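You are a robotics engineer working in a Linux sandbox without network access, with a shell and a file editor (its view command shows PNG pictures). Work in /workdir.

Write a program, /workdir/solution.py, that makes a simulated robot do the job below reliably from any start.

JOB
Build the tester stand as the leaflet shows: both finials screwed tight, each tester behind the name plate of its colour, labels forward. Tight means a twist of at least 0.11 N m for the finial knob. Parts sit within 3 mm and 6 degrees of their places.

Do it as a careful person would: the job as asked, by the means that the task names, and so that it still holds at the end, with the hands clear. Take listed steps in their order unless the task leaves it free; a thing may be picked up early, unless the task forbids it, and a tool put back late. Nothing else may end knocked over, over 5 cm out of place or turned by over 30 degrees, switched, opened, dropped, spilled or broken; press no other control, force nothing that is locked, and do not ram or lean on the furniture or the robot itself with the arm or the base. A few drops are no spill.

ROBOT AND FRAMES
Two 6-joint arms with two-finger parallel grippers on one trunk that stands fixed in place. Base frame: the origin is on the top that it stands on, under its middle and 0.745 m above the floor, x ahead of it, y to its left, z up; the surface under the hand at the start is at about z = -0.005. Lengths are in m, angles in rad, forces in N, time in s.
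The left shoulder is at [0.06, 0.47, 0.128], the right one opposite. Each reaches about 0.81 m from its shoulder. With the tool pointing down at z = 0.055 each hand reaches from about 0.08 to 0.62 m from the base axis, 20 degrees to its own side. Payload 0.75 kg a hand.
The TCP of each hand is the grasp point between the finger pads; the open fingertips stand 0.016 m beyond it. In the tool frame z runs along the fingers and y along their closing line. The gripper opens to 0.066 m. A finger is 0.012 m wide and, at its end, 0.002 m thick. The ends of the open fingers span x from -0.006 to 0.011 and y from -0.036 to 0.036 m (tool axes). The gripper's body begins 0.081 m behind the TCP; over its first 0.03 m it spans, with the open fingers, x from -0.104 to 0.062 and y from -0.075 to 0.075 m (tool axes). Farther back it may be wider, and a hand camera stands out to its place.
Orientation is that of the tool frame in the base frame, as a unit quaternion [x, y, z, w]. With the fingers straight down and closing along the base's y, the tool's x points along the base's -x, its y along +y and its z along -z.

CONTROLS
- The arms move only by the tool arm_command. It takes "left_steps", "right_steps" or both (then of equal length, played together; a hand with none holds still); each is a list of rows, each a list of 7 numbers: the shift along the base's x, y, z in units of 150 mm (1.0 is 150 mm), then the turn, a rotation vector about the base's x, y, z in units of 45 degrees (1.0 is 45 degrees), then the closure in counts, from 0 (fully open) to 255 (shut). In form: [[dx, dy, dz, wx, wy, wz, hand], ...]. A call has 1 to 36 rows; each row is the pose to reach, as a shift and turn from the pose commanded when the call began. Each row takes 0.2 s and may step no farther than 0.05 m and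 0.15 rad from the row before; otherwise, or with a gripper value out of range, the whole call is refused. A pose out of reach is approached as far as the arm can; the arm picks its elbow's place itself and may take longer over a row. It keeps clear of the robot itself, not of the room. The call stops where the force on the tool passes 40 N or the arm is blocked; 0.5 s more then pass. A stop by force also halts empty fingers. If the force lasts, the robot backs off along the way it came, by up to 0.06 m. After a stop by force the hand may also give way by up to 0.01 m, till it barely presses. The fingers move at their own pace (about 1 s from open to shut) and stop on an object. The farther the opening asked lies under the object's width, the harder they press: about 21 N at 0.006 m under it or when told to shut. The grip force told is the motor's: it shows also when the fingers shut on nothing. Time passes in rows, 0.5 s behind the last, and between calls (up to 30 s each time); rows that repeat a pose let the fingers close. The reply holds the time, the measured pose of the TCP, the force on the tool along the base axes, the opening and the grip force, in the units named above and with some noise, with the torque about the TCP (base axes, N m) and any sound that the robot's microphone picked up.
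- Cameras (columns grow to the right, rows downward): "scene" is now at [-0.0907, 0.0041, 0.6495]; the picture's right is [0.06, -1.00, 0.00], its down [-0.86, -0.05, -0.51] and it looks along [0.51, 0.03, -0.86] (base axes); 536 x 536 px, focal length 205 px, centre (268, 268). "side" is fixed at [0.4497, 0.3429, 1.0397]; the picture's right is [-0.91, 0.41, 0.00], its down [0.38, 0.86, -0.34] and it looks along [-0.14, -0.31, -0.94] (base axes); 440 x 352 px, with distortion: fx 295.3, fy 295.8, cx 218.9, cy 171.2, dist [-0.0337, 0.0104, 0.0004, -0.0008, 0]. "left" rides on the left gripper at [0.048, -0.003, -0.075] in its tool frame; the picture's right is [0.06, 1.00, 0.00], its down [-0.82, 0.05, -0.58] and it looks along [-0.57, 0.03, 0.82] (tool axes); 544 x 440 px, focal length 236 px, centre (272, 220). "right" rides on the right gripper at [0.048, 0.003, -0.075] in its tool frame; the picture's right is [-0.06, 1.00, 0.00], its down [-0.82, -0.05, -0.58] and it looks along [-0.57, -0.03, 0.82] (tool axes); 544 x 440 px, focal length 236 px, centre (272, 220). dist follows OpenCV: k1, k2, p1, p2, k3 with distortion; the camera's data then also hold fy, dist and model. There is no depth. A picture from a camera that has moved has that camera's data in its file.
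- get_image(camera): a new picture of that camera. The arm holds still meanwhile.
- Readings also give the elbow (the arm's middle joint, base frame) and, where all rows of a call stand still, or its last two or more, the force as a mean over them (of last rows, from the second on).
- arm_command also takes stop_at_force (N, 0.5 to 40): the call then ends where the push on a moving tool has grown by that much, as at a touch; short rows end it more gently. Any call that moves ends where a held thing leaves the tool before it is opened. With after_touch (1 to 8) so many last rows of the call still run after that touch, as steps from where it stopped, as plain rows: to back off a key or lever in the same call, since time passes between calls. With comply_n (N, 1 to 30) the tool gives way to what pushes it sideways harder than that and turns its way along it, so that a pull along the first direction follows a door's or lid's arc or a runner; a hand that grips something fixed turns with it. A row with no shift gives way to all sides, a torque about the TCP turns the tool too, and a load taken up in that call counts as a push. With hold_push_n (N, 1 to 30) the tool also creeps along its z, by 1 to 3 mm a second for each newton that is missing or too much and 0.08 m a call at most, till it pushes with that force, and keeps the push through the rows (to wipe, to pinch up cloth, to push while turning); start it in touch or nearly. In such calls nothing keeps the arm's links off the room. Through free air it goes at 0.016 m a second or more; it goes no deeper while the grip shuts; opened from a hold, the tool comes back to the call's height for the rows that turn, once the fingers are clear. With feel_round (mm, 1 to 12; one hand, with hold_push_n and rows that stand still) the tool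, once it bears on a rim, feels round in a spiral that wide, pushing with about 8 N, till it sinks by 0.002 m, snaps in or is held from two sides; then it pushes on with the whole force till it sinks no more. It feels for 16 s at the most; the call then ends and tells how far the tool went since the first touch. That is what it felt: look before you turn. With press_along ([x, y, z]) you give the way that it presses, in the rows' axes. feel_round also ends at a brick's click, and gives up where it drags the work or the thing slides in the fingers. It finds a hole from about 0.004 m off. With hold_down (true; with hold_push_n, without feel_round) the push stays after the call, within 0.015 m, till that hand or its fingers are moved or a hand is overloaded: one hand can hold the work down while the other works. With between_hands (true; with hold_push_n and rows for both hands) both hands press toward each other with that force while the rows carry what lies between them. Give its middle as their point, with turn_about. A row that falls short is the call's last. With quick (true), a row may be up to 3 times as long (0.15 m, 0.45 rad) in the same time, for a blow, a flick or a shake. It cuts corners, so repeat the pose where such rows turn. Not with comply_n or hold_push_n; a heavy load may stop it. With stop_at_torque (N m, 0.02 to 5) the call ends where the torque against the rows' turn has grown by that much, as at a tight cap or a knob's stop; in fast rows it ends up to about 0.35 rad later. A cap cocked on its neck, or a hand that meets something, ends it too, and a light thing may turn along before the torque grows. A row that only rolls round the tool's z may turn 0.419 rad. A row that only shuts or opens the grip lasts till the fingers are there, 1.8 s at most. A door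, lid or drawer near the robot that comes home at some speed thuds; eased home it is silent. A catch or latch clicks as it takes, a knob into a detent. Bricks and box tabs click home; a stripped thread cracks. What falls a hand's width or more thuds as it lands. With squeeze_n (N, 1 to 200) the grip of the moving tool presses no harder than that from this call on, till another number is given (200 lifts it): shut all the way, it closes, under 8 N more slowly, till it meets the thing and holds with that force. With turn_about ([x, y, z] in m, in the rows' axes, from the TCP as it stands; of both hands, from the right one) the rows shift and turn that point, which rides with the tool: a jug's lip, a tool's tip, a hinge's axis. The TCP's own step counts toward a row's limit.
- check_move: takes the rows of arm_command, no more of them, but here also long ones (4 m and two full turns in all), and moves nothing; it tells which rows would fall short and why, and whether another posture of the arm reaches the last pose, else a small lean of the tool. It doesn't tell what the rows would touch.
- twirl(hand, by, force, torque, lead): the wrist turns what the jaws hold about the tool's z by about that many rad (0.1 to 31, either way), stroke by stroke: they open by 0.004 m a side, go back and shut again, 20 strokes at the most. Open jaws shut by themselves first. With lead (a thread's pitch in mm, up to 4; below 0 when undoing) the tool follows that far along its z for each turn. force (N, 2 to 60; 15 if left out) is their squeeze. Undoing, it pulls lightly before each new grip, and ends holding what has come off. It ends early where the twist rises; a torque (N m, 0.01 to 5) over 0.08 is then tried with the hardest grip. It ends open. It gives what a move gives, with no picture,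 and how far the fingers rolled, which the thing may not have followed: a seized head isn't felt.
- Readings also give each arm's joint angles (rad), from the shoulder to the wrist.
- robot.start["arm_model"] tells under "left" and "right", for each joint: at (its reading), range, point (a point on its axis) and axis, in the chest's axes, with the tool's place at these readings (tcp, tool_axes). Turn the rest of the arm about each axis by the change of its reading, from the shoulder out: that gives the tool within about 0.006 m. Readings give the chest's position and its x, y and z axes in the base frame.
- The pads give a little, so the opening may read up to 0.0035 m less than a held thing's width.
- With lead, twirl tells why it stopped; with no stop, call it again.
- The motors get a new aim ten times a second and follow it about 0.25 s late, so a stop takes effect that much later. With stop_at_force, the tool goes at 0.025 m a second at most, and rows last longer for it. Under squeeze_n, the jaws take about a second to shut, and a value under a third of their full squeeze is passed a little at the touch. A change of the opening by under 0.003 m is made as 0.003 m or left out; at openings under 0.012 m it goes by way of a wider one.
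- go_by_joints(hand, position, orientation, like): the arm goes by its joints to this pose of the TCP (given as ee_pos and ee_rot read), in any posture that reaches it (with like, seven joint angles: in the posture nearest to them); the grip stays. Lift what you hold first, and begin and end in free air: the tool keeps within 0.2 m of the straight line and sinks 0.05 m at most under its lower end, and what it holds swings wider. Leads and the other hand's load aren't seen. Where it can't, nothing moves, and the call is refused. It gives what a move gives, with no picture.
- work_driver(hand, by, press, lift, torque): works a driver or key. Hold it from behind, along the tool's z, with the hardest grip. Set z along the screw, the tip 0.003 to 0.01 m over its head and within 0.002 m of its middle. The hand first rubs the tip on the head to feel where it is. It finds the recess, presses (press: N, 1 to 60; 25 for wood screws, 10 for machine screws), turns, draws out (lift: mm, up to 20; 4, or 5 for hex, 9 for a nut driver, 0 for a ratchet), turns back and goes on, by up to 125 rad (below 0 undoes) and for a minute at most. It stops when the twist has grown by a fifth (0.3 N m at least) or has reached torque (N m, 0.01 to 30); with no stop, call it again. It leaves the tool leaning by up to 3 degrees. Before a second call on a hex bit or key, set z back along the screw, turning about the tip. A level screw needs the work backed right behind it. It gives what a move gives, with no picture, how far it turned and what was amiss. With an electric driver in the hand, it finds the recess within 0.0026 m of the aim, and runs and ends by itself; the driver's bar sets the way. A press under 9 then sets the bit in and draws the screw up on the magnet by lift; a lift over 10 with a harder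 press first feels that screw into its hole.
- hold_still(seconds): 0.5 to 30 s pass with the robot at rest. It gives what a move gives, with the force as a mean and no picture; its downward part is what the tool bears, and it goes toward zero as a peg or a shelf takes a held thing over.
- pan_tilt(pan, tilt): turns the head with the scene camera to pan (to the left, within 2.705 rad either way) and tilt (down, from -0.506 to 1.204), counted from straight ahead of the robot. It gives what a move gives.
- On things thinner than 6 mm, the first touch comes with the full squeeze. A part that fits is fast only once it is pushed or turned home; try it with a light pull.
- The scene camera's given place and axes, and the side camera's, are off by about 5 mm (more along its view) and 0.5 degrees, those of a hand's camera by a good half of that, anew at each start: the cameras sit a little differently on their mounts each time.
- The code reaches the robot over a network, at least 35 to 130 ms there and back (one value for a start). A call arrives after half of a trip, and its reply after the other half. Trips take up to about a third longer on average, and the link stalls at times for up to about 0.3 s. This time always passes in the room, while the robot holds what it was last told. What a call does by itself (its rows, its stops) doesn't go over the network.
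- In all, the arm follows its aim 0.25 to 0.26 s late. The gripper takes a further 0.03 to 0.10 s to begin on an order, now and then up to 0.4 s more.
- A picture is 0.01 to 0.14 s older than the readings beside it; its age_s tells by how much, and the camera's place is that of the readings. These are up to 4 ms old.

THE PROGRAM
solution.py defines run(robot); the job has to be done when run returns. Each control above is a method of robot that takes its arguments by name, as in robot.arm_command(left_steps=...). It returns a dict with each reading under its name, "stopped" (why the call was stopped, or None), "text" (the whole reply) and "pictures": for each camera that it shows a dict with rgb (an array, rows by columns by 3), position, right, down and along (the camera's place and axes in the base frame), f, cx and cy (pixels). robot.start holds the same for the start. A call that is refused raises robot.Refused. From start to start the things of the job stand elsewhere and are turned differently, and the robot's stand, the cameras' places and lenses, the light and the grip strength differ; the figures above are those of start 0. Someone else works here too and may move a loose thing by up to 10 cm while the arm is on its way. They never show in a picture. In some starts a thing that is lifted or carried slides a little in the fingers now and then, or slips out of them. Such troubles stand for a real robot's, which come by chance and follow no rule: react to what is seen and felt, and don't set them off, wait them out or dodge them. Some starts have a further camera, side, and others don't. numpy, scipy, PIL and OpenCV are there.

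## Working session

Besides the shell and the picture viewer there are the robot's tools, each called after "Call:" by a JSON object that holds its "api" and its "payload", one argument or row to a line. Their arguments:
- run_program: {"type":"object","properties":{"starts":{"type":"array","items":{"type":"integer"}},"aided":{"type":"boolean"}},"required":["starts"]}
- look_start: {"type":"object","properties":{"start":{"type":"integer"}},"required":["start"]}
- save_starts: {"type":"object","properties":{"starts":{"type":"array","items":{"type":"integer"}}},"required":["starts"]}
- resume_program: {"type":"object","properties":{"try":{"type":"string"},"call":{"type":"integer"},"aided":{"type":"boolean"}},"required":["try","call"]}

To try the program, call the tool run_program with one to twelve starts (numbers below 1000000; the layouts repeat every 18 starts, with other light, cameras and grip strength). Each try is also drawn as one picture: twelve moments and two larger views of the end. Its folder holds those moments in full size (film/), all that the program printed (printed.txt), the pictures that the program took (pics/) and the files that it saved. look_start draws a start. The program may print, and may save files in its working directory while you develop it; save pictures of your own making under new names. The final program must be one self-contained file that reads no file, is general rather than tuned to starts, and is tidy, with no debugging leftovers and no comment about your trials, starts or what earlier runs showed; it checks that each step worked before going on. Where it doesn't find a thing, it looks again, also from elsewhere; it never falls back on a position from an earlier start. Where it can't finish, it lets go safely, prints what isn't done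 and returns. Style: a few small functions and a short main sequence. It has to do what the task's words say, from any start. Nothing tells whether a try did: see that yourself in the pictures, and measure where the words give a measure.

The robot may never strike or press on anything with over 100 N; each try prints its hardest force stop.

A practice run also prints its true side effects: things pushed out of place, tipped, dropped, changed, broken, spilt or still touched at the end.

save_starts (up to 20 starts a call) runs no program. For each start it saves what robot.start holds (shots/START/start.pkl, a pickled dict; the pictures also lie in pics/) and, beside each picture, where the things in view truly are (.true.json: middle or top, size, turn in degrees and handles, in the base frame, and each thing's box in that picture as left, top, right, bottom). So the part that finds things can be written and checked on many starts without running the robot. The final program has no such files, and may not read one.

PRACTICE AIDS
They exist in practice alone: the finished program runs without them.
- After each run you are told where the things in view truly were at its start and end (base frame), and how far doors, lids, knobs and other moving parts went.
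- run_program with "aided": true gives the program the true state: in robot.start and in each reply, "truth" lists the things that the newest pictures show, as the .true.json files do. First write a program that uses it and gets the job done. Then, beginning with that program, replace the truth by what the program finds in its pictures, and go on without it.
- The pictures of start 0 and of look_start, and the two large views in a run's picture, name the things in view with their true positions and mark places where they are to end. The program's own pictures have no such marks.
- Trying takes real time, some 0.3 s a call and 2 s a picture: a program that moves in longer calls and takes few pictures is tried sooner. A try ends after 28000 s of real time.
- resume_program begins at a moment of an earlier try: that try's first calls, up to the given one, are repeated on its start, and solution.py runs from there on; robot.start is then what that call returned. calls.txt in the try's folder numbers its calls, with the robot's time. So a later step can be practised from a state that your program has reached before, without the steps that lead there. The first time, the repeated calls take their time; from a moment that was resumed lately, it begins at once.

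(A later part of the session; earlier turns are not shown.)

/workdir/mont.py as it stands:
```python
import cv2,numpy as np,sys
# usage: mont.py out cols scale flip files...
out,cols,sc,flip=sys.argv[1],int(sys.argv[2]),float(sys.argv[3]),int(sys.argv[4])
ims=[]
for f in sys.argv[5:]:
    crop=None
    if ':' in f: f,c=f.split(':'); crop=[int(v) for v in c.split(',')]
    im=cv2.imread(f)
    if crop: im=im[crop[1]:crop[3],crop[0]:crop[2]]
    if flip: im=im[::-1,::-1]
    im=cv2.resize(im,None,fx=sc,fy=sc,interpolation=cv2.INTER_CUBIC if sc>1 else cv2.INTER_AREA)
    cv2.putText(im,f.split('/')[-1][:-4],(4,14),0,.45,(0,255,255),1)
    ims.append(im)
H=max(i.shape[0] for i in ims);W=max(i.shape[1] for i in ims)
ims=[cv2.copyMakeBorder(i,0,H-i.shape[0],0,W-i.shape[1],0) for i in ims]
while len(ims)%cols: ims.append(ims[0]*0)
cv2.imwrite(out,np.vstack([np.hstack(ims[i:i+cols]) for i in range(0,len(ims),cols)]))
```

```bash
cd /workdir; python3 -c "
import pickle,numpy as np
f=lambda a:' '.join('%.1f'%v for v in a)
o=pickle.load(open('runs/006_start1/log.pkl','rb'))
for t,e,w,d,F,tm in o: print(t,'|',f(e*1000),'|',f(w*1000),'| %.1f'%(np.linalg.norm(d)*1000),'|',f(F))
"
```

```text
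0 | -4.2 6.1 -2.3 | 16.0 -4.0 -6.0 | 0.2 | -3.1 7.7 -2.0
tiny | -4.1 6.0 -2.2 | 16.0 -6.0 -6.0 | 0.0 | -4.5 7.7 -2.9
tiny | -4.1 6.0 -2.2 | 16.0 -6.0 -6.0 | 0.0 | -2.3 7.9 -3.4
tiny | -4.1 6.0 -2.2 | 16.0 -6.0 -6.0 | 0.0 | -3.1 7.5 -2.4
tiny | -4.1 6.0 -2.2 | 16.0 -6.0 -6.0 | 0.0 | -3.1 7.7 -1.7
tiny | -4.1 6.0 -2.2 | 16.0 -6.0 -6.0 | 0.0 | -3.4 8.3 -2.4
tiny | -4.1 6.0 -2.2 | 16.0 -6.0 -6.0 | 0.0 | -3.0 7.1 -1.8
tiny | -4.1 6.0 -2.2 | 16.0 -6.0 -6.0 | 0.0 | -3.5 7.9 -2.3
tiny | -4.1 6.0 -2.2 | 16.0 -6.0 -6.0 | 0.0 | -4.0 7.6 -2.2
0.3+hold | -3.9 4.8 -1.8 | 16.0 -6.0 -6.0 | 0.0 | -3.4 7.2 -2.4
0.3+hold | -3.4 4.2 -2.4 | 16.0 -4.0 -6.0 | 0.0 | -3.3 7.6 -1.6
0.3+hold | -3.7 4.2 -2.4 | 16.0 -4.0 -6.0 | 0.0 | -3.3 6.8 -1.3
0.3+hold | -3.4 4.2 -2.4 | 16.0 -4.0 -6.0 | 0.0 | -2.8 6.5 -1.6
0.3+hold | -3.0 3.6 -3.3 | 18.0 -4.0 -6.0 | 0.0 | -3.1 8.4 -2.0
0.3+hold | -2.8 3.3 -2.4 | 18.0 -4.0 -6.0 | 0.0 | -3.0 7.0 -2.1
0.3+hold | -3.1 3.3 -2.4 | 18.0 -4.0 -6.0 | 0.0 | -1.8 3.2 -0.4
0.3+hold | -2.8 3.3 -2.4 | 18.0 -4.0 -6.0 | 0.0 | -1.2 4.6 -0.9
1 | -3.8 3.3 -2.4 | 18.0 -4.0 -6.0 | 0.0 | -2.7 5.3 -0.4
1 | -2.8 3.3 -2.4 | 18.0 -4.0 -6.0 | 0.0 | -3.0 5.3 -0.9
1 | -3.6 2.9 -2.5 | 18.0 -4.0 -6.0 | 0.0 | -4.6 7.6 -2.8
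1 | -2.6 2.9 -2.5 | 18.0 -4.0 -6.0 | 0.0 | -3.9 6.9 -1.6
1 | -3.3 2.1 -2.4 | 18.0 -4.0 -6.0 | 0.2 | -4.3 7.8 -2.2
1 | -2.2 1.9 -2.5 | 18.0 -4.0 -6.0 | 0.0 | -3.6 6.9 -2.8
1 | -3.2 1.9 -2.5 | 18.0 -4.0 -4.0 | 0.0 | -3.5 5.1 -1.1
1 | -2.0 1.7 -2.5 | 14.0 -6.0 -6.0 | 0.1 | 0.2 0.1 0.8
1 in 10 | -3.0 1.7 -2.5 | 16.0 -6.0 -6.0 | 0.0 | -1.8 3.2 -1.7
1 in 10 | -2.0 1.7 -2.5 | 16.0 -6.0 -6.0 | 0.0 | -1.4 2.7 0.0
1 in 10 | -3.1 2.0 -2.5 | 16.0 -4.0 -4.0 | 0.0 | -3.0 6.5 -1.5
1 in 10 | -1.9 1.5 -2.6 | 16.0 -6.0 -6.0 | 0.0 | 0.3 1.8 -0.1
1 in 10 | -2.9 1.6 -2.6 | 16.0 -6.0 -6.0 | 0.0 | -1.7 3.7 -1.1
1 in 10 | -1.9 1.6 -2.6 | 16.0 -6.0 -6.0 | 0.0 | -0.6 0.8 0.3
1 in 10 | -3.0 1.8 -2.6 | 16.0 -4.0 -4.0 | 0.0 | -0.6 2.6 -0.1
1 in 10 | -1.8 1.4 -2.6 | 14.0 -6.0 -6.0 | 0.0 | -1.0 0.7 -0.6
updown | -0.7 -0.7 0.8 | 6.0 -8.0 -4.0 | 0.1 | 1.0 -1.6 2.9
updown | -1.0 -0.2 0.3 | 8.0 -8.0 -4.0 | 0.5 | 0.9 -1.7 1.9
updown | -1.5 0.6 -1.6 | 12.0 -8.0 -4.0 | 1.2 | 0.8 -4.2 2.4
updown | -1.5 0.7 -0.7 | 12.0 -8.0 -4.0 | 1.8 | 1.7 -5.1 2.3
updown | -0.9 -0.6 1.2 | 6.0 -8.0 -4.0 | 0.4 | 0.8 -1.5 2.1
updown | -1.3 0.1 -0.9 | 8.0 -6.0 -4.0 | 0.2 | 1.4 -2.5 2.1
updown slow | -1.1 -0.2 -0.2 | 8.0 -6.0 -4.0 | 0.0 | 1.1 -1.8 2.2
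updown slow | -1.3 0.1 -0.7 | 10.0 -8.0 -4.0 | 0.0 | 1.7 -3.1 1.6
updown slow | -1.4 0.2 -1.2 | 10.0 -8.0 -4.0 | 0.0 | 0.4 -2.6 2.0
updown slow | -1.4 0.2 -0.7 | 10.0 -8.0 -4.0 | 0.0 | 1.4 -3.1 2.7
updown slow | -1.2 -0.1 -0.9 | 8.0 -8.0 -4.0 | 0.0 | 0.7 -2.1 3.1
updown slow | -1.1 -0.2 0.5 | 8.0 -8.0 -4.0 | 0.0 | 1.3 -2.4 3.1
updown saf | -1.2 0.0 0.3 | 8.0 -8.0 -4.0 | 0.2 | 2.4 -2.2 2.7
updown saf | -0.8 -1.1 2.5 | 6.0 -10.0 -4.0 | 0.1 | 0.7 -0.4 2.0
updown saf | -1.1 -0.4 0.3 | 8.0 -8.0 -4.0 | 0.1 | 1.4 -2.5 2.0
updown saf | -0.5 -1.5 1.9 | 6.0 -10.0 -4.0 | 0.3 | 0.2 -0.9 3.4
updown saf | -1.0 -0.8 0.0 | 10.0 -8.0 -4.0 | 0.4 | 2.2 -2.8 2.7
updown saf | -1.5 0.6 -1.7 | 14.0 -6.0 -4.0 | 0.2 | 2.2 -4.2 2.6
updown comply | -1.1 0.2 -1.0 | 12.0 -8.0 -4.0 | 0.7 | 1.3 -4.5 2.5
updown comply | -1.5 0.2 -1.3 | 12.0 -6.0 -4.0 | 0.2 | 1.4 -4.6 2.1
updown comply | -1.5 0.1 -1.3 | 12.0 -6.0 -4.0 | 0.1 | 1.8 -4.1 2.8
updown comply | -1.5 0.2 -1.4 | 12.0 -6.0 -4.0 | 0.1 | 1.5 -4.2 2.0
joints | -2.4 -0.7 -3.5 | 10.0 2.0 -6.0 | 0.5 | -0.2 -1.6 3.2
joints | -2.5 -0.4 -3.7 | 8.0 2.0 -6.0 | 0.4 | -0.5 -1.0 1.5
joints | -2.5 -0.7 -3.8 | 8.0 2.0 -6.0 | 0.7 | 0.0 -1.9 2.4
joints | -2.5 -0.4 -4.4 | 10.0 4.0 -6.0 | 0.7 | 0.5 -2.5 2.5
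```

```bash
cd /workdir; mkdir -p src
cat > src/a_geometry.py <<'E'
"""Builds the counter tester stand of the leaflet with two arms.

Lengths are in mm and poses are 4 x 4 matrices in the base frame. Things are located by fitting
their outlines to the pictures; the arms are calibrated in the same way against the plinth.
"""
from itertools import product

import cv2
import numpy as np
from numpy.linalg import inv, norm
from scipy.optimize import least_squares
from scipy.spatial import ConvexHull
from scipy.spatial.distance import cdist
from scipy.spatial.transform import Rotation

RNG = np.random.default_rng(0)
DEG = np.pi / 180


class Trouble(Exception):
    """A step did not work out."""


# ---------------------------------------------------------------- poses

def twist(v):
    """The pose with the shift v[:3] and the rotation vector v[3:]."""
    pose = np.eye(4)
    pose[:3, :3] = cv2.Rodrigues(np.array(v[3:], float))[0]
    pose[:3, 3] = v[:3]
    return pose


def untwist(pose):
    return np.r_[pose[:3, 3], Rotation.from_matrix(pose[:3, :3]).as_rotvec()]


def shift(x=0., y=0., z=0.):
    return twist([x, y, z, 0, 0, 0])


def turn(x=0., y=0., z=0.):
    """A turn about one axis, in degrees."""
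    return twist([0, 0, 0, x * DEG, y * DEG, z * DEG])


def apply(pose, points):
    return np.asarray(points) @ pose[:3, :3].T + pose[:3, 3]


def difference(to, start):
    """Shift and rotation vector from one pose to another, in base axes."""
    return np.r_[to[:3, 3] - start[:3, 3], untwist(to @ inv(start))[3:]]


def moved(pose, by):
    """The pose after a shift and a turn about its own origin, in base axes."""
    result = twist(by) @ pose
    result[:3, 3] = pose[:3, 3] + by[:3]
    return result


def heading(pose):
    return np.arctan2(pose[1, 0], pose[0, 0]) / DEG


def unit(v):
    return v / (norm(v, axis=-1, keepdims=True) + 1e-12)


def spread(mm, degrees):
    """How far a pose may be off along and about its three axes."""
    return np.r_[np.broadcast_to(mm, 3), np.broadcast_to(degrees, 3) * DEG] + 1e-5


# ---------------------------------------------------------------- shapes

def box(x, y, z):
    """Corners of a box; each side is given as a range or as a size about zero."""
    return np.array(list(product(*[s if np.ndim(s) else (-s / 2, s / 2) for s in (x, y, z)])), float)


def circle(x, y, z, radius, count=24):
    a = np.arange(count) * 2 * np.pi / count
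    return np.c_[x + radius * np.cos(a), y + radius * np.sin(a), np.full(count, z)]


def rectangle(x, y, z, length, width):
    return np.array([(-1, -1, 0), (1, -1, 0), (1, 1, 0), (-1, 1, 0)]) * [length / 2, width / 2, 0] + [x, y, z]


def lathe(*profile):
    return np.vstack([circle(0, 0, z, radius) for radius, z in profile])


def dark_patch(loop, normal=(0, 0, 1)):
    """Edges of a dark patch on a face; the loop runs anticlockwise as seen from outside."""
    return [(a, b, normal, normal) for a, b in zip(loop, np.roll(loop, -1, axis=0))]


class Shape:
    """Convex pieces and marks on them. An edge is two ends and the normals of its two faces."""

    def __init__(self, pieces, marks=()):
        edges, self.planes = [], []
        for points in pieces:
            hull = ConvexHull(points)
            self.planes.append(np.unique(hull.equations.round(4), axis=0))
            normals = hull.equations[:, :3]
            for (face, corner), other in np.ndenumerate(hull.neighbors):
                if face < other and normals[face] @ normals[other] < 0.9999:
                    a, b = points[np.delete(hull.simplices[face], corner)]
                    edges.append((a, b, normals[face], normals[other]))
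        self.edges = np.array(edges + list(marks), float)
        self.is_mark = np.arange(len(self.edges)) >= len(edges)
        self.is_sharp = (self.edges[:, 2] * self.edges[:, 3]).sum(1) < 0.3
        self.corners = np.vstack(pieces)
        self.middle = (self.corners.min(0) + self.corners.max(0)) / 2
        self.radius = norm(self.corners - self.middle, axis=1).max()

    def distance(self, points):
        """Distance of points from the shape (less than the true one off a corner), negative inside."""
        return np.min([(points @ p[:, :3].T + p[:, 3]).max(1) for p in self.planes], axis=0)

    def hides(self, eye, points, swell):
        """Which points the shape, swollen by so much, hides from the eye."""
        hidden = np.zeros(len(points), bool)
        rays = points - eye
        along = np.clip(rays @ (self.middle - eye) / (rays * rays).sum(1), 0, 1)
        near = norm(eye + rays * along[:, None] - self.middle, axis=1) < self.radius + swell
        for planes in self.planes if near.any() else ():
            rate = rays[near] @ planes[:, :3].T + 1e-9
            meet = (swell - planes[:, :3] @ eye - planes[:, 3]) / rate
            enter, leave = np.where(rate < 0, meet, 0).max(1), np.where(rate > 0, meet, 1).min(1)
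            hidden[near] |= enter < leave
        return hidden

E
cat > src/c_vision.py <<'E'

# ---------------------------------------------------------------- pictures

class View:
    """A picture with its camera's pose and the parts of the robot that may be in the way."""

    def __init__(self, picture, pose, screens=()):
        self.pose, self.screens = pose, list(screens)
        self.focal, self.centre = picture["f"], np.array([picture["cx"], picture["cy"]]) - 0.5
        self.rgb = cv2.GaussianBlur(np.asarray(picture["rgb"], np.float32), (0, 0), 0.7)
        self.size = np.array(self.rgb.shape[1::-1])
        self.tone = np.log(self.rgb + 40)
        dx, dy = (cv2.Sobel(self.tone, -1, *order) / 8 for order in ((1, 0), (0, 1)))
        doubled = np.dstack([(dx * dx - dy * dy).sum(2), (2 * dx * dy).sum(2)])
        doubled /= (dx * dx + dy * dy).sum(2, keepdims=True) + 0.035 ** 2
        self.edge_fields = {blur: cv2.GaussianBlur(doubled, (0, 0), blur) for blur in (0.7, 1.5, 3, 5)}

    def project(self, points):
        local = (points - self.pose[:3, 3]) @ self.pose[:3, :3]
        return local[..., :2] / np.maximum(local[..., 2:], 1e-3) * self.focal + self.centre

    def sees(self, points, screens):
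        """Which points lie in the picture and behind none of the (shape, pose) screens."""
        pixels = self.project(points)
        seen = ((pixels > 3) & (pixels < self.size - 4)).all(1)
        for shape, pose in self.screens + list(screens):
            back = inv(pose)
            seen[seen] = ~shape.hides(apply(back, self.pose[:3, 3]), apply(back, points[seen]), 1.0)
        return seen


def sample(image, pixels):
    return cv2.remap(image, pixels.astype(np.float32), None, cv2.INTER_LINEAR)


class Outline:
    """Points along the edges that a view shows of a shape, and how a twist in `frame` moves them."""

    def __init__(self, view, shape, pose, frame, screens):
        eye = apply(inv(pose), view.pose[:3, 3])
        a, b, one, other = shape.edges.transpose(1, 0, 2)
        facing = np.array([(unit(eye - a) * normal).sum(1) for normal in (one, other)])
        shown = (facing.prod(0) < 0) | (facing.min(0) > 0.2 * shape.is_mark) & (shape.is_mark | shape.is_sharp)
        a, along = a[shown], (b - a)[shown]
        ends = np.r_[0, np.cumsum(norm(unit(a - eye) - unit(a + along - eye), axis=1) * view.focal + 1e-6)]
        places = np.interp(np.arange(1, ends[-1], max(2.5, ends[-1] / 500)), ends, np.arange(len(ends)))
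        edge = places.astype(int)
        points = a[edge] + along[edge] * (places - edge)[:, None]
        seen = ~shape.hides(eye, points, -0.2 - shape.sunk) & view.sees(apply(pose, points), screens)
        points, edge = points[seen], edge[seen]
        self.view, self.is_mark = view, shape.is_mark[shown][edge]
        self.pixels = view.project(apply(pose, points))
        self.tangent = unit(view.project(apply(pose, points + 0.01 * unit(along[edge]))) - self.pixels)
        self.normal = self.tangent[:, ::-1] * [-1, 1]
        local = apply(inv(frame) @ pose, points)
        self.motion = np.array([view.project(apply(frame @ twist(step), local)) - self.pixels
                                for step in np.eye(6) * 1e-5]) / 1e-5

    def agreement(self, twists, blur):
        """For each twist, how many of the points then lie on a picture edge of their direction."""
        x, y = self.normal.T
        field = sample(self.view.edge_fields[blur], self.pixels + np.tensordot(twists, self.motion, 1))
        return field.reshape(len(twists), -1) @ np.c_[x * x - y * y, 2 * x * y].ravel().astype(np.float32)

    def measure(self, reach):
        """Per point: its motion across the edge, the offset of the picture's edge, and a weight."""
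        steps = np.arange(-reach - 0.5, reach + 0.6, 0.25)
        line = self.pixels[:, None] + self.normal[:, None] * steps[:, None]
        profile = sum(sample(self.view.tone, line + k * self.tangent[:, None]) for k in (-1, 0, 1)) / 3
        level = np.exp(profile)
        rise = (level[:, 4:] - level[:, :-4]) / level.mean(1, keepdims=True)
        strength = norm(rise, axis=2) * (~self.is_mark[:, None] | (rise.sum(2) > 0))
        steps = steps[2:-2]
        peak = (strength * np.exp(-0.5 * (steps / reach) ** 2)).argmax(1)
        top = strength[np.arange(len(peak)), peak]
        crest = np.maximum(strength - 0.6 * top[:, None], 1e-9) * (abs(steps - steps[peak, None]) < 1.3)
        weight = top ** 2 / (top ** 2 + 0.05 ** 2) * (abs(steps[peak]) < reach)
        return (self.motion * self.normal).sum(2).T, crest @ steps / crest.sum(1), weight


class Fit:
    """The pose near a guess at which a shape's edges match the views.

    `slack` tells how far the guess may be off, along and about the axes of `frame`. `quality`
    is the share of the visible edges that the pictures bear out.
    """

    def __init__(self, shape, guess, views, slack, screens=(), frame=None):
        self.shape, self.guess, self.views, self.slack, self.screens = shape, guess, views, slack, screens
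        self.frame = guess if frame is None else frame
        self.offset, self.information = np.zeros(6), np.zeros((6, 6))
        self.move(0)
        if self.count:
            self.search()
        for reach in (3, 2, 2):
            if self.count:
                self.refine(reach)
        self.quality = sum(o.agreement(np.zeros((1, 6)), 0.7)[0] for o in self.outlines) / (self.count + 10)

    def move(self, by):
        self.offset = self.offset + by
        frame = self.frame @ twist(self.offset)
        self.pose = frame @ inv(self.frame) @ self.guess
        outlines = [Outline(view, self.shape, self.pose, frame, self.screens) for view in self.views]
        self.outlines = [outline for outline in outlines if len(outline.pixels)]
        self.count = sum(len(outline.pixels) for outline in self.outlines)

    def search(self):
        """Narrows a cloud of random twists down on ever less blurred edges."""
        blur = max(np.median(norm(o.motion.T * self.slack, axis=(0, 2))) for o in self.outlines) / 2
        mean, scatter = np.zeros(6), np.eye(6)
        for level in [b for b in (5, 5, 3, 3, 1.5) if b < blur] + [1.5, 0.7]:
            cloud = mean + RNG.normal(size=(1500 if level > 2 else 400, 6)) @ np.linalg.cholesky(scatter).T
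            score = sum(o.agreement(cloud * self.slack, level) for o in self.outlines)
            best = cloud[np.argsort(-score * np.exp(-0.01 * (cloud ** 2).sum(1)))[:25]]
            mean, scatter = best[:8].mean(0), 1.5 * np.cov(best.T) + 1e-6 * np.eye(6)
        self.move(mean * self.slack)

    def refine(self, reach):
        motion, offset, weight = map(np.concatenate, zip(*[o.measure(reach) for o in self.outlines]))
        step = np.zeros(6)
        for _ in range(5):
            trust = weight / (1 + ((offset - motion @ step) / (reach / 4)) ** 2) / 0.7 ** 2
            self.information = motion.T @ (motion * trust[:, None])
            step = np.linalg.solve(self.information + np.diag(self.slack ** -2.),
                                   motion.T @ (offset * trust) - self.offset / self.slack ** 2)
        self.move(step)

E
sed -i 's/def __init__(self, pieces, marks=()):/def __init__(self, pieces, marks=(), sunk=0.):/; s/edges, self.planes = \[\], \[\]/edges, self.planes, self.sunk = [], [], sunk/' src/a_geometry.py
P=runs/004_start1/pics; python3 mont.py v/a.png 4 4 1 $P/002_right.png:230,100,330,200 $P/007_right.png:220,90,320,190 $P/013_right.png:220,80,320,180 $P/025_right.png:210,110,310,210 $P/030_right.png:230,100,330,200 $P/036_right.png:225,120,325,220 $P/036_right.png:20,120,120,220 $P/103_left.png:210,100,310,200
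```

```text
(no output)
```

View /workdir/v/a.png

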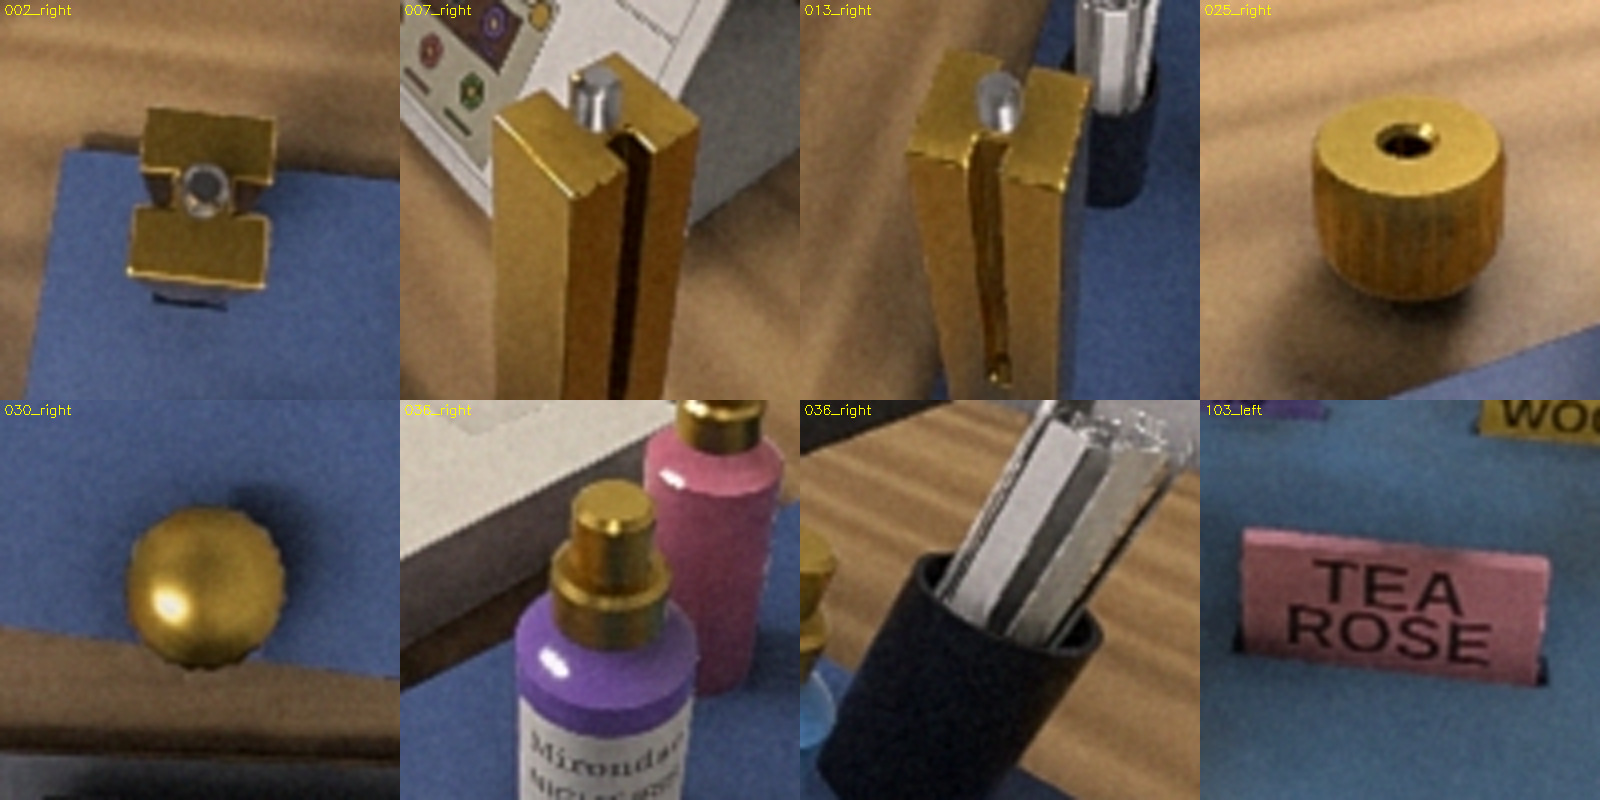

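```bash
cd /workdir; cat > src/d_kinematics.py <<'E'

# ---------------------------------------------------------------- kinematics

UPPER_ARM, FOREARM, HAND_LENGTH = (59.6, 0., 300.), 300., 199.7
JOINT_RANGE = np.array([[-3.05, -1.81, 0.04, -3.05, 0.2, -3.05], [3.05, 1.22, 3.1, 3.05, 2.19, 3.05]])
# Usual sizes of an arm's errors: joint zeros, sag, base place, link lengths, camera mount.
ERROR_SIZES = np.r_[0.03, 0.015, 0.02, [0.05] * 3, [2e-5] * 4, [3.] * 3, [1.] * 2, spread(3, 0.3)]


def pointing(azimuth, tilt, roll=0.):
    """A tool that points down, tilted towards an azimuth. Unrolled, its camera looks that way."""
    return turn(z=azimuth) @ turn(y=180 - tilt) @ turn(z=roll)


class Linkage:
    """An arm's geometry: as its motors read it, and with its calibrated errors."""

    def __init__(self, shoulder):
        self.shoulder = np.array(shoulder, float)
        self.errors = np.zeros(len(ERROR_SIZES))

    def chain(self, q, longer=(0, 0)):
        """Frames of the shoulder, elbow, forearm, wrist and tool."""
        shoulder = shift(*self.shoulder) @ turn(z=q[0] / DEG) @ turn(y=q[1] / DEG)
        elbow = shoulder @ twist([*np.add(UPPER_ARM, [0, 0, longer[0]]), 0, q[2] - np.pi / 2, 0])
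        forearm = elbow @ twist([FOREARM + longer[1], 0, 0, q[3], 0, 0])
        wrist = forearm @ turn(y=q[4] / DEG + 90)
        return shoulder, elbow, forearm, wrist, wrist @ twist([0, 0, HAND_LENGTH, 0, 0, q[5]])

    def read_pose(self, q):
        return self.chain(q)[-1]

    def read_joints(self, pose):
        """The joint angles that read as this pose, elbow up; out of reach, the arm is stretched."""
        x, y, z = apply(pose, [0, 0, -HAND_LENGTH]) - self.shoulder
        upper, span = norm(UPPER_ARM), norm([x, y, z])
        crank = np.arctan2(UPPER_ARM[0], UPPER_ARM[2])
        at_shoulder = np.arccos(np.clip((upper ** 2 + span ** 2 - FOREARM ** 2) / (2 * upper * span), -1, 1))
        bend = np.arccos(np.clip((span ** 2 - upper ** 2 - FOREARM ** 2) / (2 * upper * FOREARM), -1, 1))
        q = [np.arctan2(y, x), np.arctan2(np.hypot(x, y), z) - at_shoulder - crank, bend + crank]
        r = turn(y=90 - (q[1] + q[2]) / DEG) @ turn(z=-q[0] / DEG) @ pose
        return np.r_[q, np.arctan2(r[1, 2], -r[2, 2]), np.arccos(np.clip(r[0, 2], -1, 1)), np.arctan2(r[0, 1], -r[0, 0])]

    def true_pose(self, q):
        zeros, sag, base, longer, _ = np.split(self.errors, [6, 10, 13, 15])
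        *joints, tool = self.chain(q)
        arms = [(joint[:2, axis], tool[:2, 3] - joint[:2, 3]) for joint, axis in zip(joints, (1, 1, 0, 1))]
        levers = [axis[1] * out[0] - axis[0] * out[1] for axis, out in arms]
        return shift(*base) @ self.chain(q + zeros + np.r_[0, sag * levers, 0], longer)[-1]

    def joints_for(self, pose, rounds=3):
        """The joint readings at which the tool truly has this pose."""
        wish = pose
        for _ in range(rounds):
            q = self.read_joints(wish) - self.errors[:6]
            wish = moved(wish, difference(pose, self.true_pose(q)))
        return self.read_joints(wish) - self.errors[:6]

    def allows(self, q, margin=0.):
        """Whether the joints are in range, with the elbow well short of straight."""
        return q[2] > 0.5 + 2 * margin and (q > JOINT_RANGE[0] + margin).all() and (q < JOINT_RANGE[1] - margin).all()

E
cat > tools.py <<'E'
import glob,pickle,sys
exec(''.join(open(f).read() for f in sorted(glob.glob('/workdir/src/[a-y]_*.py'))))
np.set_printoptions(precision=2,suppress=True,linewidth=150)
def draw(view,items,scale=1,crop=None,flip=True):
    im=view.rgb[:,:,::-1].clip(0,255).astype('u1');im=cv2.resize(im,None,fx=scale,fy=scale,interpolation=cv2.INTER_CUBIC);allp=[]
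    for k,(sh,po,*scr) in enumerate(items):
        o=Outline(view,sh,po,po,scr[0] if scr else ())
        for u in o.pixels: cv2.circle(im,tuple(np.rint((u+.5)*scale-.5).astype(int).tolist()),1,[(0,0,255),(0,255,0),(255,255,0)][k%3],-1)
        allp.append(view.project(apply(po,sh.middle)))
    if crop:
        c=np.clip(allp[0]*scale,crop/2,np.array(im.shape[1::-1])-crop/2).astype(int);im=im[c[1]-crop//2:c[1]+crop//2,c[0]-crop//2:c[0]+crop//2]
    return np.ascontiguousarray(im[::-1,::-1] if flip else im)
def sheet(ims,cols,out='/workdir/v/a.png'):
    H=max(i.shape[0] for i in ims);W=max(i.shape[1] for i in ims)
    ims=[cv2.copyMakeBorder(i,0,H-i.shape[0],0,W-i.shape[1],0) for i in ims]
    while len(ims)%cols: ims.append(ims[0]*0)
    cv2.imwrite(out,np.vstack([np.hstack(ims[i:i+cols]) for i in range(0,len(ims),cols)]))
def campose(c):
    T=np.eye(4);T[:3,:3]=Rotation.from_matrix(np.c_[c['right'],c['down'],c['along']]).as_matrix();T[:3,3]=np.array(c['position'])*1000;return T
def eepose(r,s):
    T=np.eye(4);T[:3,:3]=Rotation.from_quat(r[s+'_ee_rot']).as_matrix();T[:3,3]=np.array(r[s+'_ee_pos'])*1000;return T
def tri(obs):
    A=np.zeros((3,3));b=np.zeros(3)
    for v,uv in obs:
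        d=unit(v.pose[:3,:3]@np.r_[(np.array(uv)-v.centre)/v.focal,1]);M=np.eye(3)-np.outer(d,d);A+=M;b+=M@v.pose[:3,3]
    return np.linalg.solve(A,b)
def onplane(v,uv,z):
    d=v.pose[:3,:3]@np.r_[(np.array(uv)-v.centre)/v.focal,1];return v.pose[:3,3]+d*(z-v.pose[2,3])/d[2]
E
cat > meas4.py <<'E'
from tools import *
LOG=pickle.load(open('runs/004_start1/log.pkl','rb'));PICS=[e for e in LOG if e['kind']=='pic']
out=pickle.load(open('cal1.pkl','rb'))
LK={};MN={}
for s,y in(('left',470),('right',-470)):
    k=LK[s]=Linkage([60,y,128])
    MN[s]=np.mean([inv(eepose(e['r'],s))@campose(e['pic']) for e in PICS if e['side']==s],0);MN[s]=twist(untwist(MN[s]))
    D=[]
    for i,sd,r,Tt,Tr in out:
        if sd==s:
            Tt=Tt.copy();Tt[:3,3]*=1000;D.append((k.read_joints(campose(PICS[i]['pic'])@inv(MN[s])),Tt))
    def res(v):
        k.errors=v*ERROR_SIZES
        return np.r_[np.ravel([difference(k.true_pose(q)@MN[s]@twist(k.errors[15:]),T)/spread(.4,.08) for q,T in D]),v]
    r=least_squares(res,np.zeros(21));res(r.x)
    if __name__=='__main__': print(s,r.x,r.fun[:-21].reshape(-1,6).std(0))
def view(i):
    e=PICS[i];s=e['side'];k=LK[s];q=k.read_joints(campose(e['pic'])@inv(MN[s]))
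    v=View(e['pic'],k.true_pose(q)@MN[s]@twist(k.errors[15:]));v.tool=k.true_pose(q);v.w=e['r'][s+'_gripper_width']*1000;return v
def dims(make,d,pose,views,slack,screens=(),its=4):
    d=np.array(d,float);pose=Fit(make(*d),pose,views,slack,screens).pose
    def sc(d,pose):
        os=[Outline(v,make(*d),pose,pose,screens) for v in views];os=[o for o in os if len(o.pixels)]
        m,o,w=map(np.concatenate,zip(*[o.measure(3) for o in os]));st=np.zeros(6)
        for _ in range(4):
            t=w/(1+((o-m@st)/.7)**2);st=np.linalg.solve(m.T@(m*t[:,None])+np.diag(slack**-2.),m.T@(o*t))
        return np.mean(w/(1+((o-m@st)/.7)**2)),pose@twist(st)
    best,pose=sc(d,pose)
    for step in(2,1,1,.5,.5,.25)[:its+2]:
        for j in range(len(d)):
            for sg in(1,-1):
                for _ in range(5):
                    e=d.copy();e[j]+=sg*step;s,p=sc(e,pose)
                    if s>best: best,d,pose=s,e,p
                    else: break
    print(d,untwist(pose)[:3],round(heading(pose),1),round(best,2));return make(*d),pose
if __name__=='__main__':
    V={i:view(i) for i in list(range(13))+list(range(31,38))};ims=[]
    def show(r,ids,sc=2): ims.extend(draw(V[i],[r],sc,320) for i in ids)
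    def post(h,g,gl):
        marks=sum([dark_patch(apply(turn(z=a)@turn(y=90),rectangle(-h+gl/2,0,9,gl,g)),apply(turn(z=a),[1,0,0])) for a in(0,180)],[])
        return Shape([box(18,22,(0,h)),lathe((3,h),(3,197))],marks)
    show(dims(post,[190,4,72],shift(427,-319,-5)@turn(z=-95),[V[i] for i in range(5)],spread(2,[.1,.1,1])),[2,4],1)
    fin=lambda r,h1,r2,r3,h:Shape([lathe((r,0),(r,h1),(r2,h1+(h-h1)*.45),(r3,h1+(h-h1)*.85),(2,h))])
    show(dims(fin,[12,12,10,6,22],shift(168,-258,13)@turn(x=180),[V[i] for i in(5,6,7,8,10,11)],spread(5,.1)),[6,7,8])
    te=lambda h1,r2,h2,r3,h3,r4:Shape([lathe((15,0),(15,h1),(r2,h2)),lathe((r3,h2),(r3,h3)),lathe((r4,h3),(r4,88))])
    show(dims(te,[60,8,66,8,76,6],shift(283,-323,5),[V[i] for i in(3,4,5,10,11)],spread(2,.1)),[10,11])
    cu=lambda h,r,r2:Shape([lathe((15,0),(15,h)),lathe((r,h),(r2,94))])
    show(dims(cu,[55,10,11],shift(416,-414,5),[V[i] for i in(0,1,10,11,12)],spread(2,.1)),[10,11])
    def riser(wx,wy,sx,sy):
        return Shape([box(190,56,(0,36))],sum([dark_patch(circle(s*wx,wy,34.75,15.6)) for s in(-1,0,1)]+[dark_patch(rectangle(s*sx,sy,34.75,41,3.6)) for s in(-1,1)],[]),1.3)
    for i in(31,32,34): r=dims(riser,[64,7,64,-20],shift(372,178,5)@turn(z=-92),[V[i]],spread(2,.5),its=4)
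    show(r,[34],1)
    sheet(ims,5)
    F=lambda u,v:(543-u,439-v)
    print('finial up',onplane(V[9],F(265,286),17))
E
time python3 meas4.py
```

```text
left [ 0.24 -0.41  0.1   0.19  0.26 -0.88  0.76  0.06 -0.25  0.69 -0.8  -0.65 -0.24 -1.12  0.76  0.01 -0.04 -2.19  1.01  0.1  -0.05] [1.06 0.61 0.81 1.2  0.57 0.94]
right [ 0.67 -0.26  0.35 -1.11 -0.59 -1.08  0.29 -1.07  0.27  1.   -1.79  0.7  -0.28 -1.29 -0.13 -0.09 -0.11 -0.62  0.63  0.64  0.32] [0.69 0.72 0.89 0.79 1.   0.77]
[191.    4.5  72.5] [ 427.02 -318.85   -6.9 ] -94.6 0.58
[11.75 13.25  9.5   3.25 22.  ] [ 170.54 -264.92   10.54] 0.0 0.66Traceback (most recent call last):
  File "/workdir/meas4.py", line 47, in <module>
    show(dims(te,[60,8,66,8,76,6],shift(283,-323,5),[V[i] for i in(3,4,5,10,11)],spread(2,.1)),[10,11])
         ~~~~^^^^^^^^^^^^^^^^^^^^^^^^^^^^^^^^^^^^^^^^^^^^^^^^^^^^^^^^^^^^^^^^^^^^^^^^^^^^^^^^^
  File "/workdir/meas4.py", line 33, in dims
    e=d.copy();e[j]+=sg*step;s,p=sc(e,pose)
                                 ~~^^^^^^^^
  File "/workdir/meas4.py", line 23, in sc
    os=[Outline(v,make(*d),pose,pose,screens) for v in views];os=[o for o in os if len(o.pixels)]
                  ~~~~^^^^
  File "/workdir/meas4.py", line 46, in <lambda>
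    te=lambda h1,r2,h2,r3,h3,r4:Shape([lathe((15,0),(15,h1),(r2,h2)),lathe((r3,h2),(r3,h3)),lathe((r4,h3),(r4,88))])
                                ~~~~~^^^^^^^^^^^^^^^^^^^^^^^^^^^^^^^^^^^^^^^^^^^^^^^^^^^^^^^^^^^^^^^^^^^^^^^^^^^^^^^
  File "<string>", line 107, in __init__
  File "scipy/spatial/_qhull.pyx", line 2492, in scipy.spatial._qhull.ConvexHull.__init__
  File "scipy/spatial/_qhull.pyx", line 356, in scipy.spatial._qhull._Qhull.__init__
scipy.spatial._qhull.QhullError: QH6013 qhull input error: input is less than 3-dimensional since all points have the same x coordinate    0

While executing:  | qhull i Qt
Options selected for Qhull 2020.2.r 2020/08/31:
  run-id 1761429409  incidence  Qtriangulate  _pre-merge  _zero-centrum
  _max-width 12  Error-roundoff 6.8e-14  _one-merge 4.8e-13
  _near-inside 2.4e-12  Visible-distance 1.4e-13  U-max-coplanar 1.4e-13
  Width-outside 2.7e-13  _wide-facet 8.2e-13  _maxoutside 5.4e-13


real	0m8.334s
user	0m5.035s
sys	0m0.522s
```

View /workdir/v/a.png

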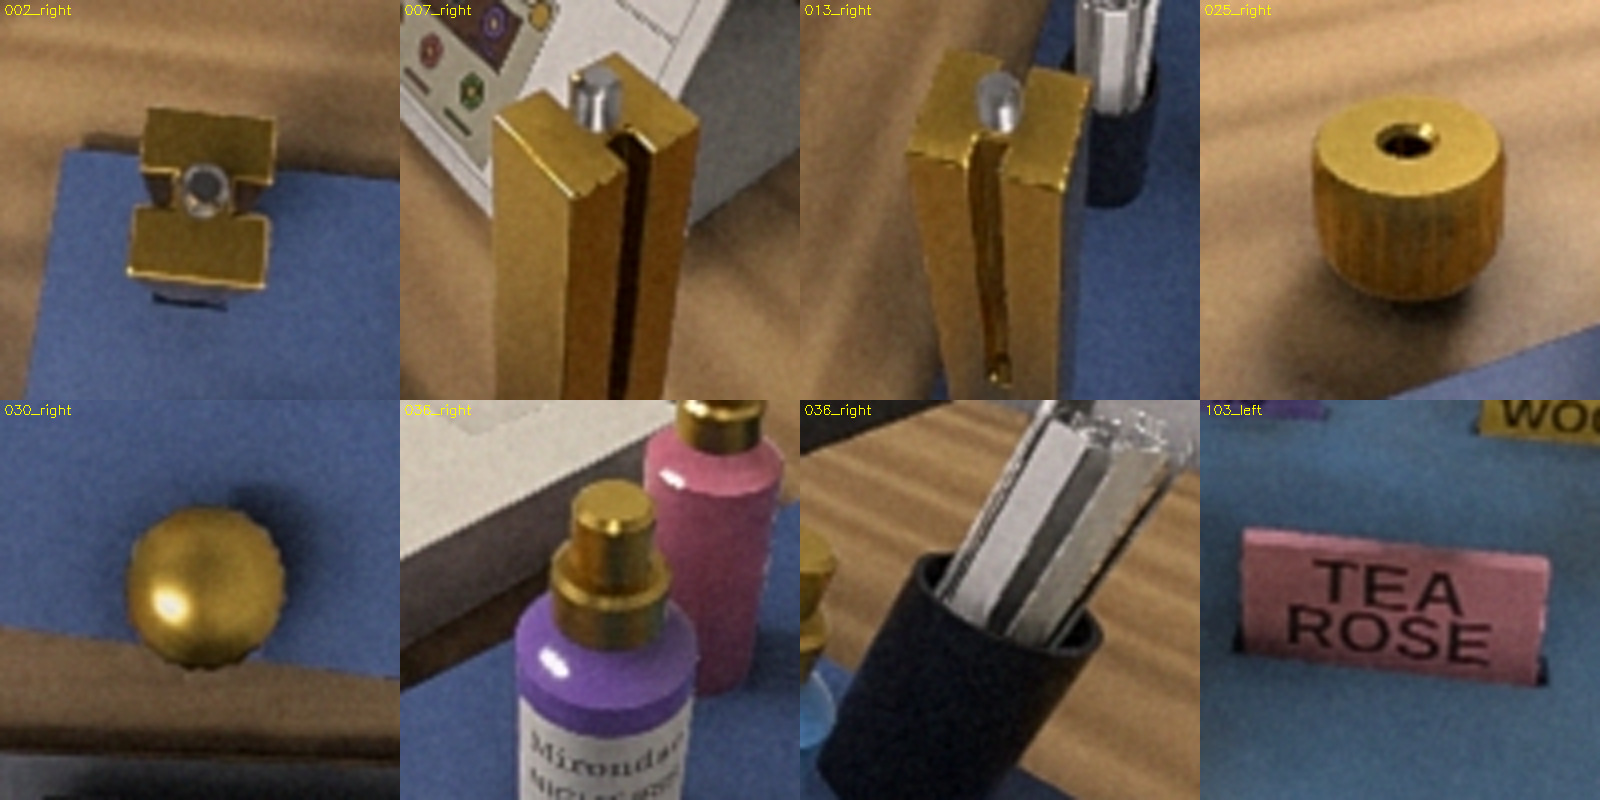

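```bash
cd /workdir; python3 - <<'E'
s=open('meas4.py').read()
s=s.replace("e=d.copy();e[j]+=sg*step;s,p=sc(e,pose)","e=d.copy();e[j]+=sg*step\n                    if abs(e[j]-d0[j])>4: break\n                    s,p=sc(e,pose)").replace("d=np.array(d,float);pose=","d=np.array(d,float);d0=d.copy();pose=")
s=s.replace("spread(2,[.1,.1,1])","spread([2,2,.01],[.1,.1,1])").replace("spread(2,.1)","spread([2,2,.01],.01)").replace("spread(5,.1)","spread(5,.01)").replace("[60,8,66,8,76,6]","[62,8,67,9,77,6]")
open('meas4.py','w').write(s)
E
time python3 meas4.py | tail -n +3 && python3 -c "
import cv2;a=cv2.imread('/workdir/v/a.png');cv2.imwrite('/workdir/v/b.png',a)"
```

```text
[189.   4.  73.] [ 427.07 -318.95   -5.01] -94.8 0.56
[11.75 13.25 10.25  6.5  22.  ] [ 170.52 -264.93   10.64] 0.0 0.64
[60.5   8.   66.    9.   77.    5.75] [ 283.46 -322.56    4.98] 0.0 0.53
[54. 10.  7.] [ 416.26 -413.27    5.  ] 0.0 0.39
[ 64.     7.25  64.   -19.75] [371.86 178.12   4.7 ] -91.8 0.73
[ 63.5   8.   63.5 -19.5] [371.6  177.95   4.06] -91.8 0.67
[ 64.    8.   64.  -19.5] [370.28 177.33   4.24] -91.9 0.68
finial up [ 194.74 -451.63   17.  ]
real	0m13.728s
user	0m8.540s
sys	0m0.437s
```

View /workdir/v/b.png

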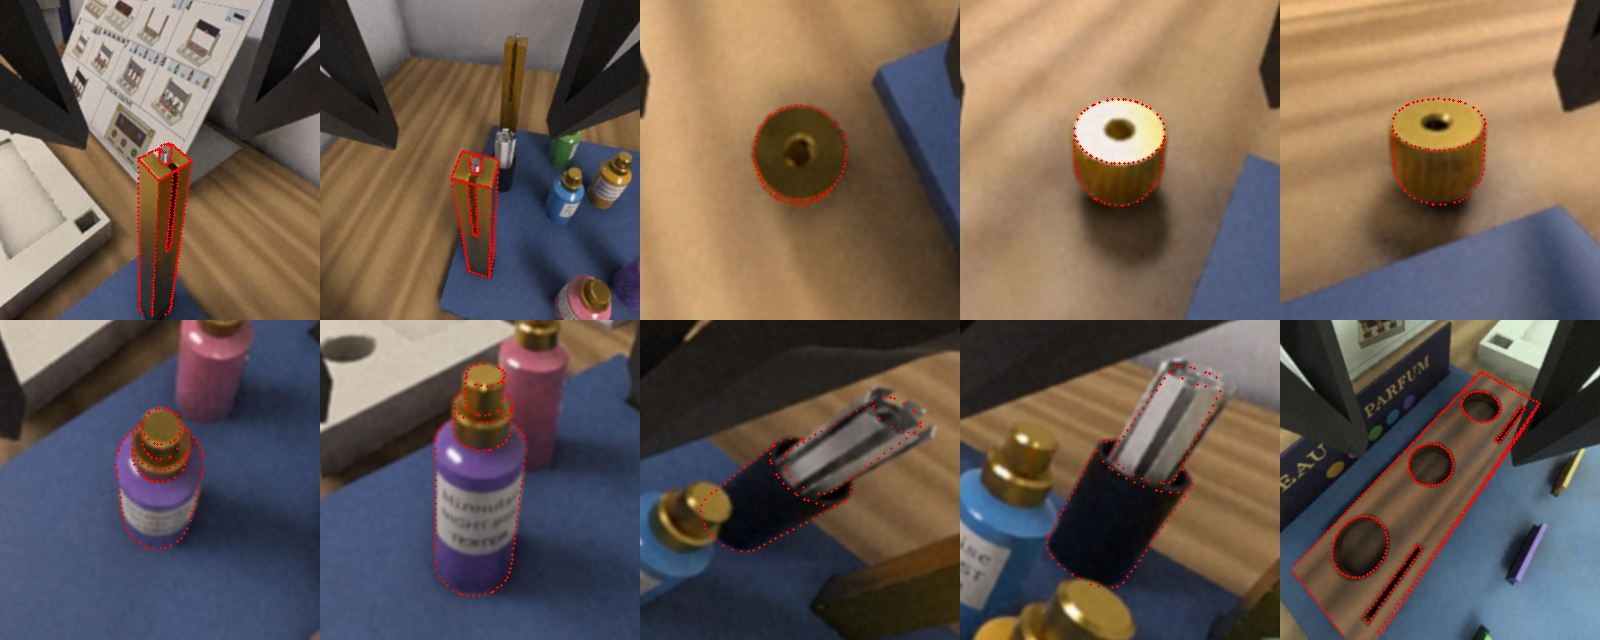

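```bash
cd /workdir
cat > meas5.py <<'E'
from meas4 import *
F=lambda u,v:(543-u,439-v)
V={i:view(i) for i in range(48)};ims=[]
print('right mat',[onplane(V[i],F(*u),5).round() for i,u in((0,(228,277)),(0,(416,287)),(9,(326,306)),(9,(341,34)),(6,(312,243)))])
print('left mat',[onplane(V[i],F(*u),5).round() for i,u in((36,(13,306)),(36,(438,372)),(34,(72,339)),(34,(298,172)))])
for nm,obs in(('leaf br',[(1,F(207,342)),(13,F(358,212)),(0,F(209,246))]),('leaf tr',[(1,F(221,92)),(2,F(375,104)),(11,F(385,22))]),('leaf tl',[(2,F(206,86)),(11,F(253,44))]),('leaf bl',[(31,F(297,173)),(32,F(293,105)),(11,F(213,160))])):
    print(nm,tri([(V[i],u) for i,u in obs]).round())
# label
for i,c,yaw in((11,(283.4,-322.6),-38),(9,(339,-461),-85),(11,(346,-386),-125)):
    a,z=np.meshgrid(np.arange(-120,120,.5)*DEG,np.arange(70,0,-.25))
    P=apply(shift(*c,5)@turn(z=yaw),np.dstack([15*np.sin(a),-15*np.cos(a),z]))
    im=sample(V[i].rgb,V[i].project(P))[:,:,::-1].astype('u1').copy();im[::40,::4]=(0,0,255);im[::4,::60]=(0,0,255);ims.append(im)
for i in(25,28,30):
    im=cv2.convertScaleAbs(V[i].rgb[::-1,::-1,::-1],alpha=2.2).copy();im[::50,::5]=(0,0,255);im[::5,::50]=(0,0,255);ims.append(im[:300]);print(V[i].w)
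sheet(ims,3)
def holes(d1,d2,py,pw,ph):
    return Shape([box(260,176,(-32,0))],sum([dark_patch(circle(s*75,-37,-d1,15.6))[k:k+1] for s,ks in((-1,range(9,16)),(1,[22,23,0,1,2,3])) for k in ks],[]),30)
E
python3 meas5.py
```

```text
right mat [array([ 460., -275.,    5.]), array([ 450., -517.,    5.]), array([ 184., -492.,    5.]), array([ 434., -514.,    5.]), array([ 203., -253.,    5.])]
left mat [array([205., 297.,   5.]), array([197.,  62.,   5.]), array([462., 293.,   5.]), array([423.,  59.,   5.])]
leaf br [ 498. -248.    3.]
leaf tr [ 546. -267.  258.]
leaf tl [687. 187. 263.]
leaf bl [542. 177.   1.]
66.0
19.0
0.0
```

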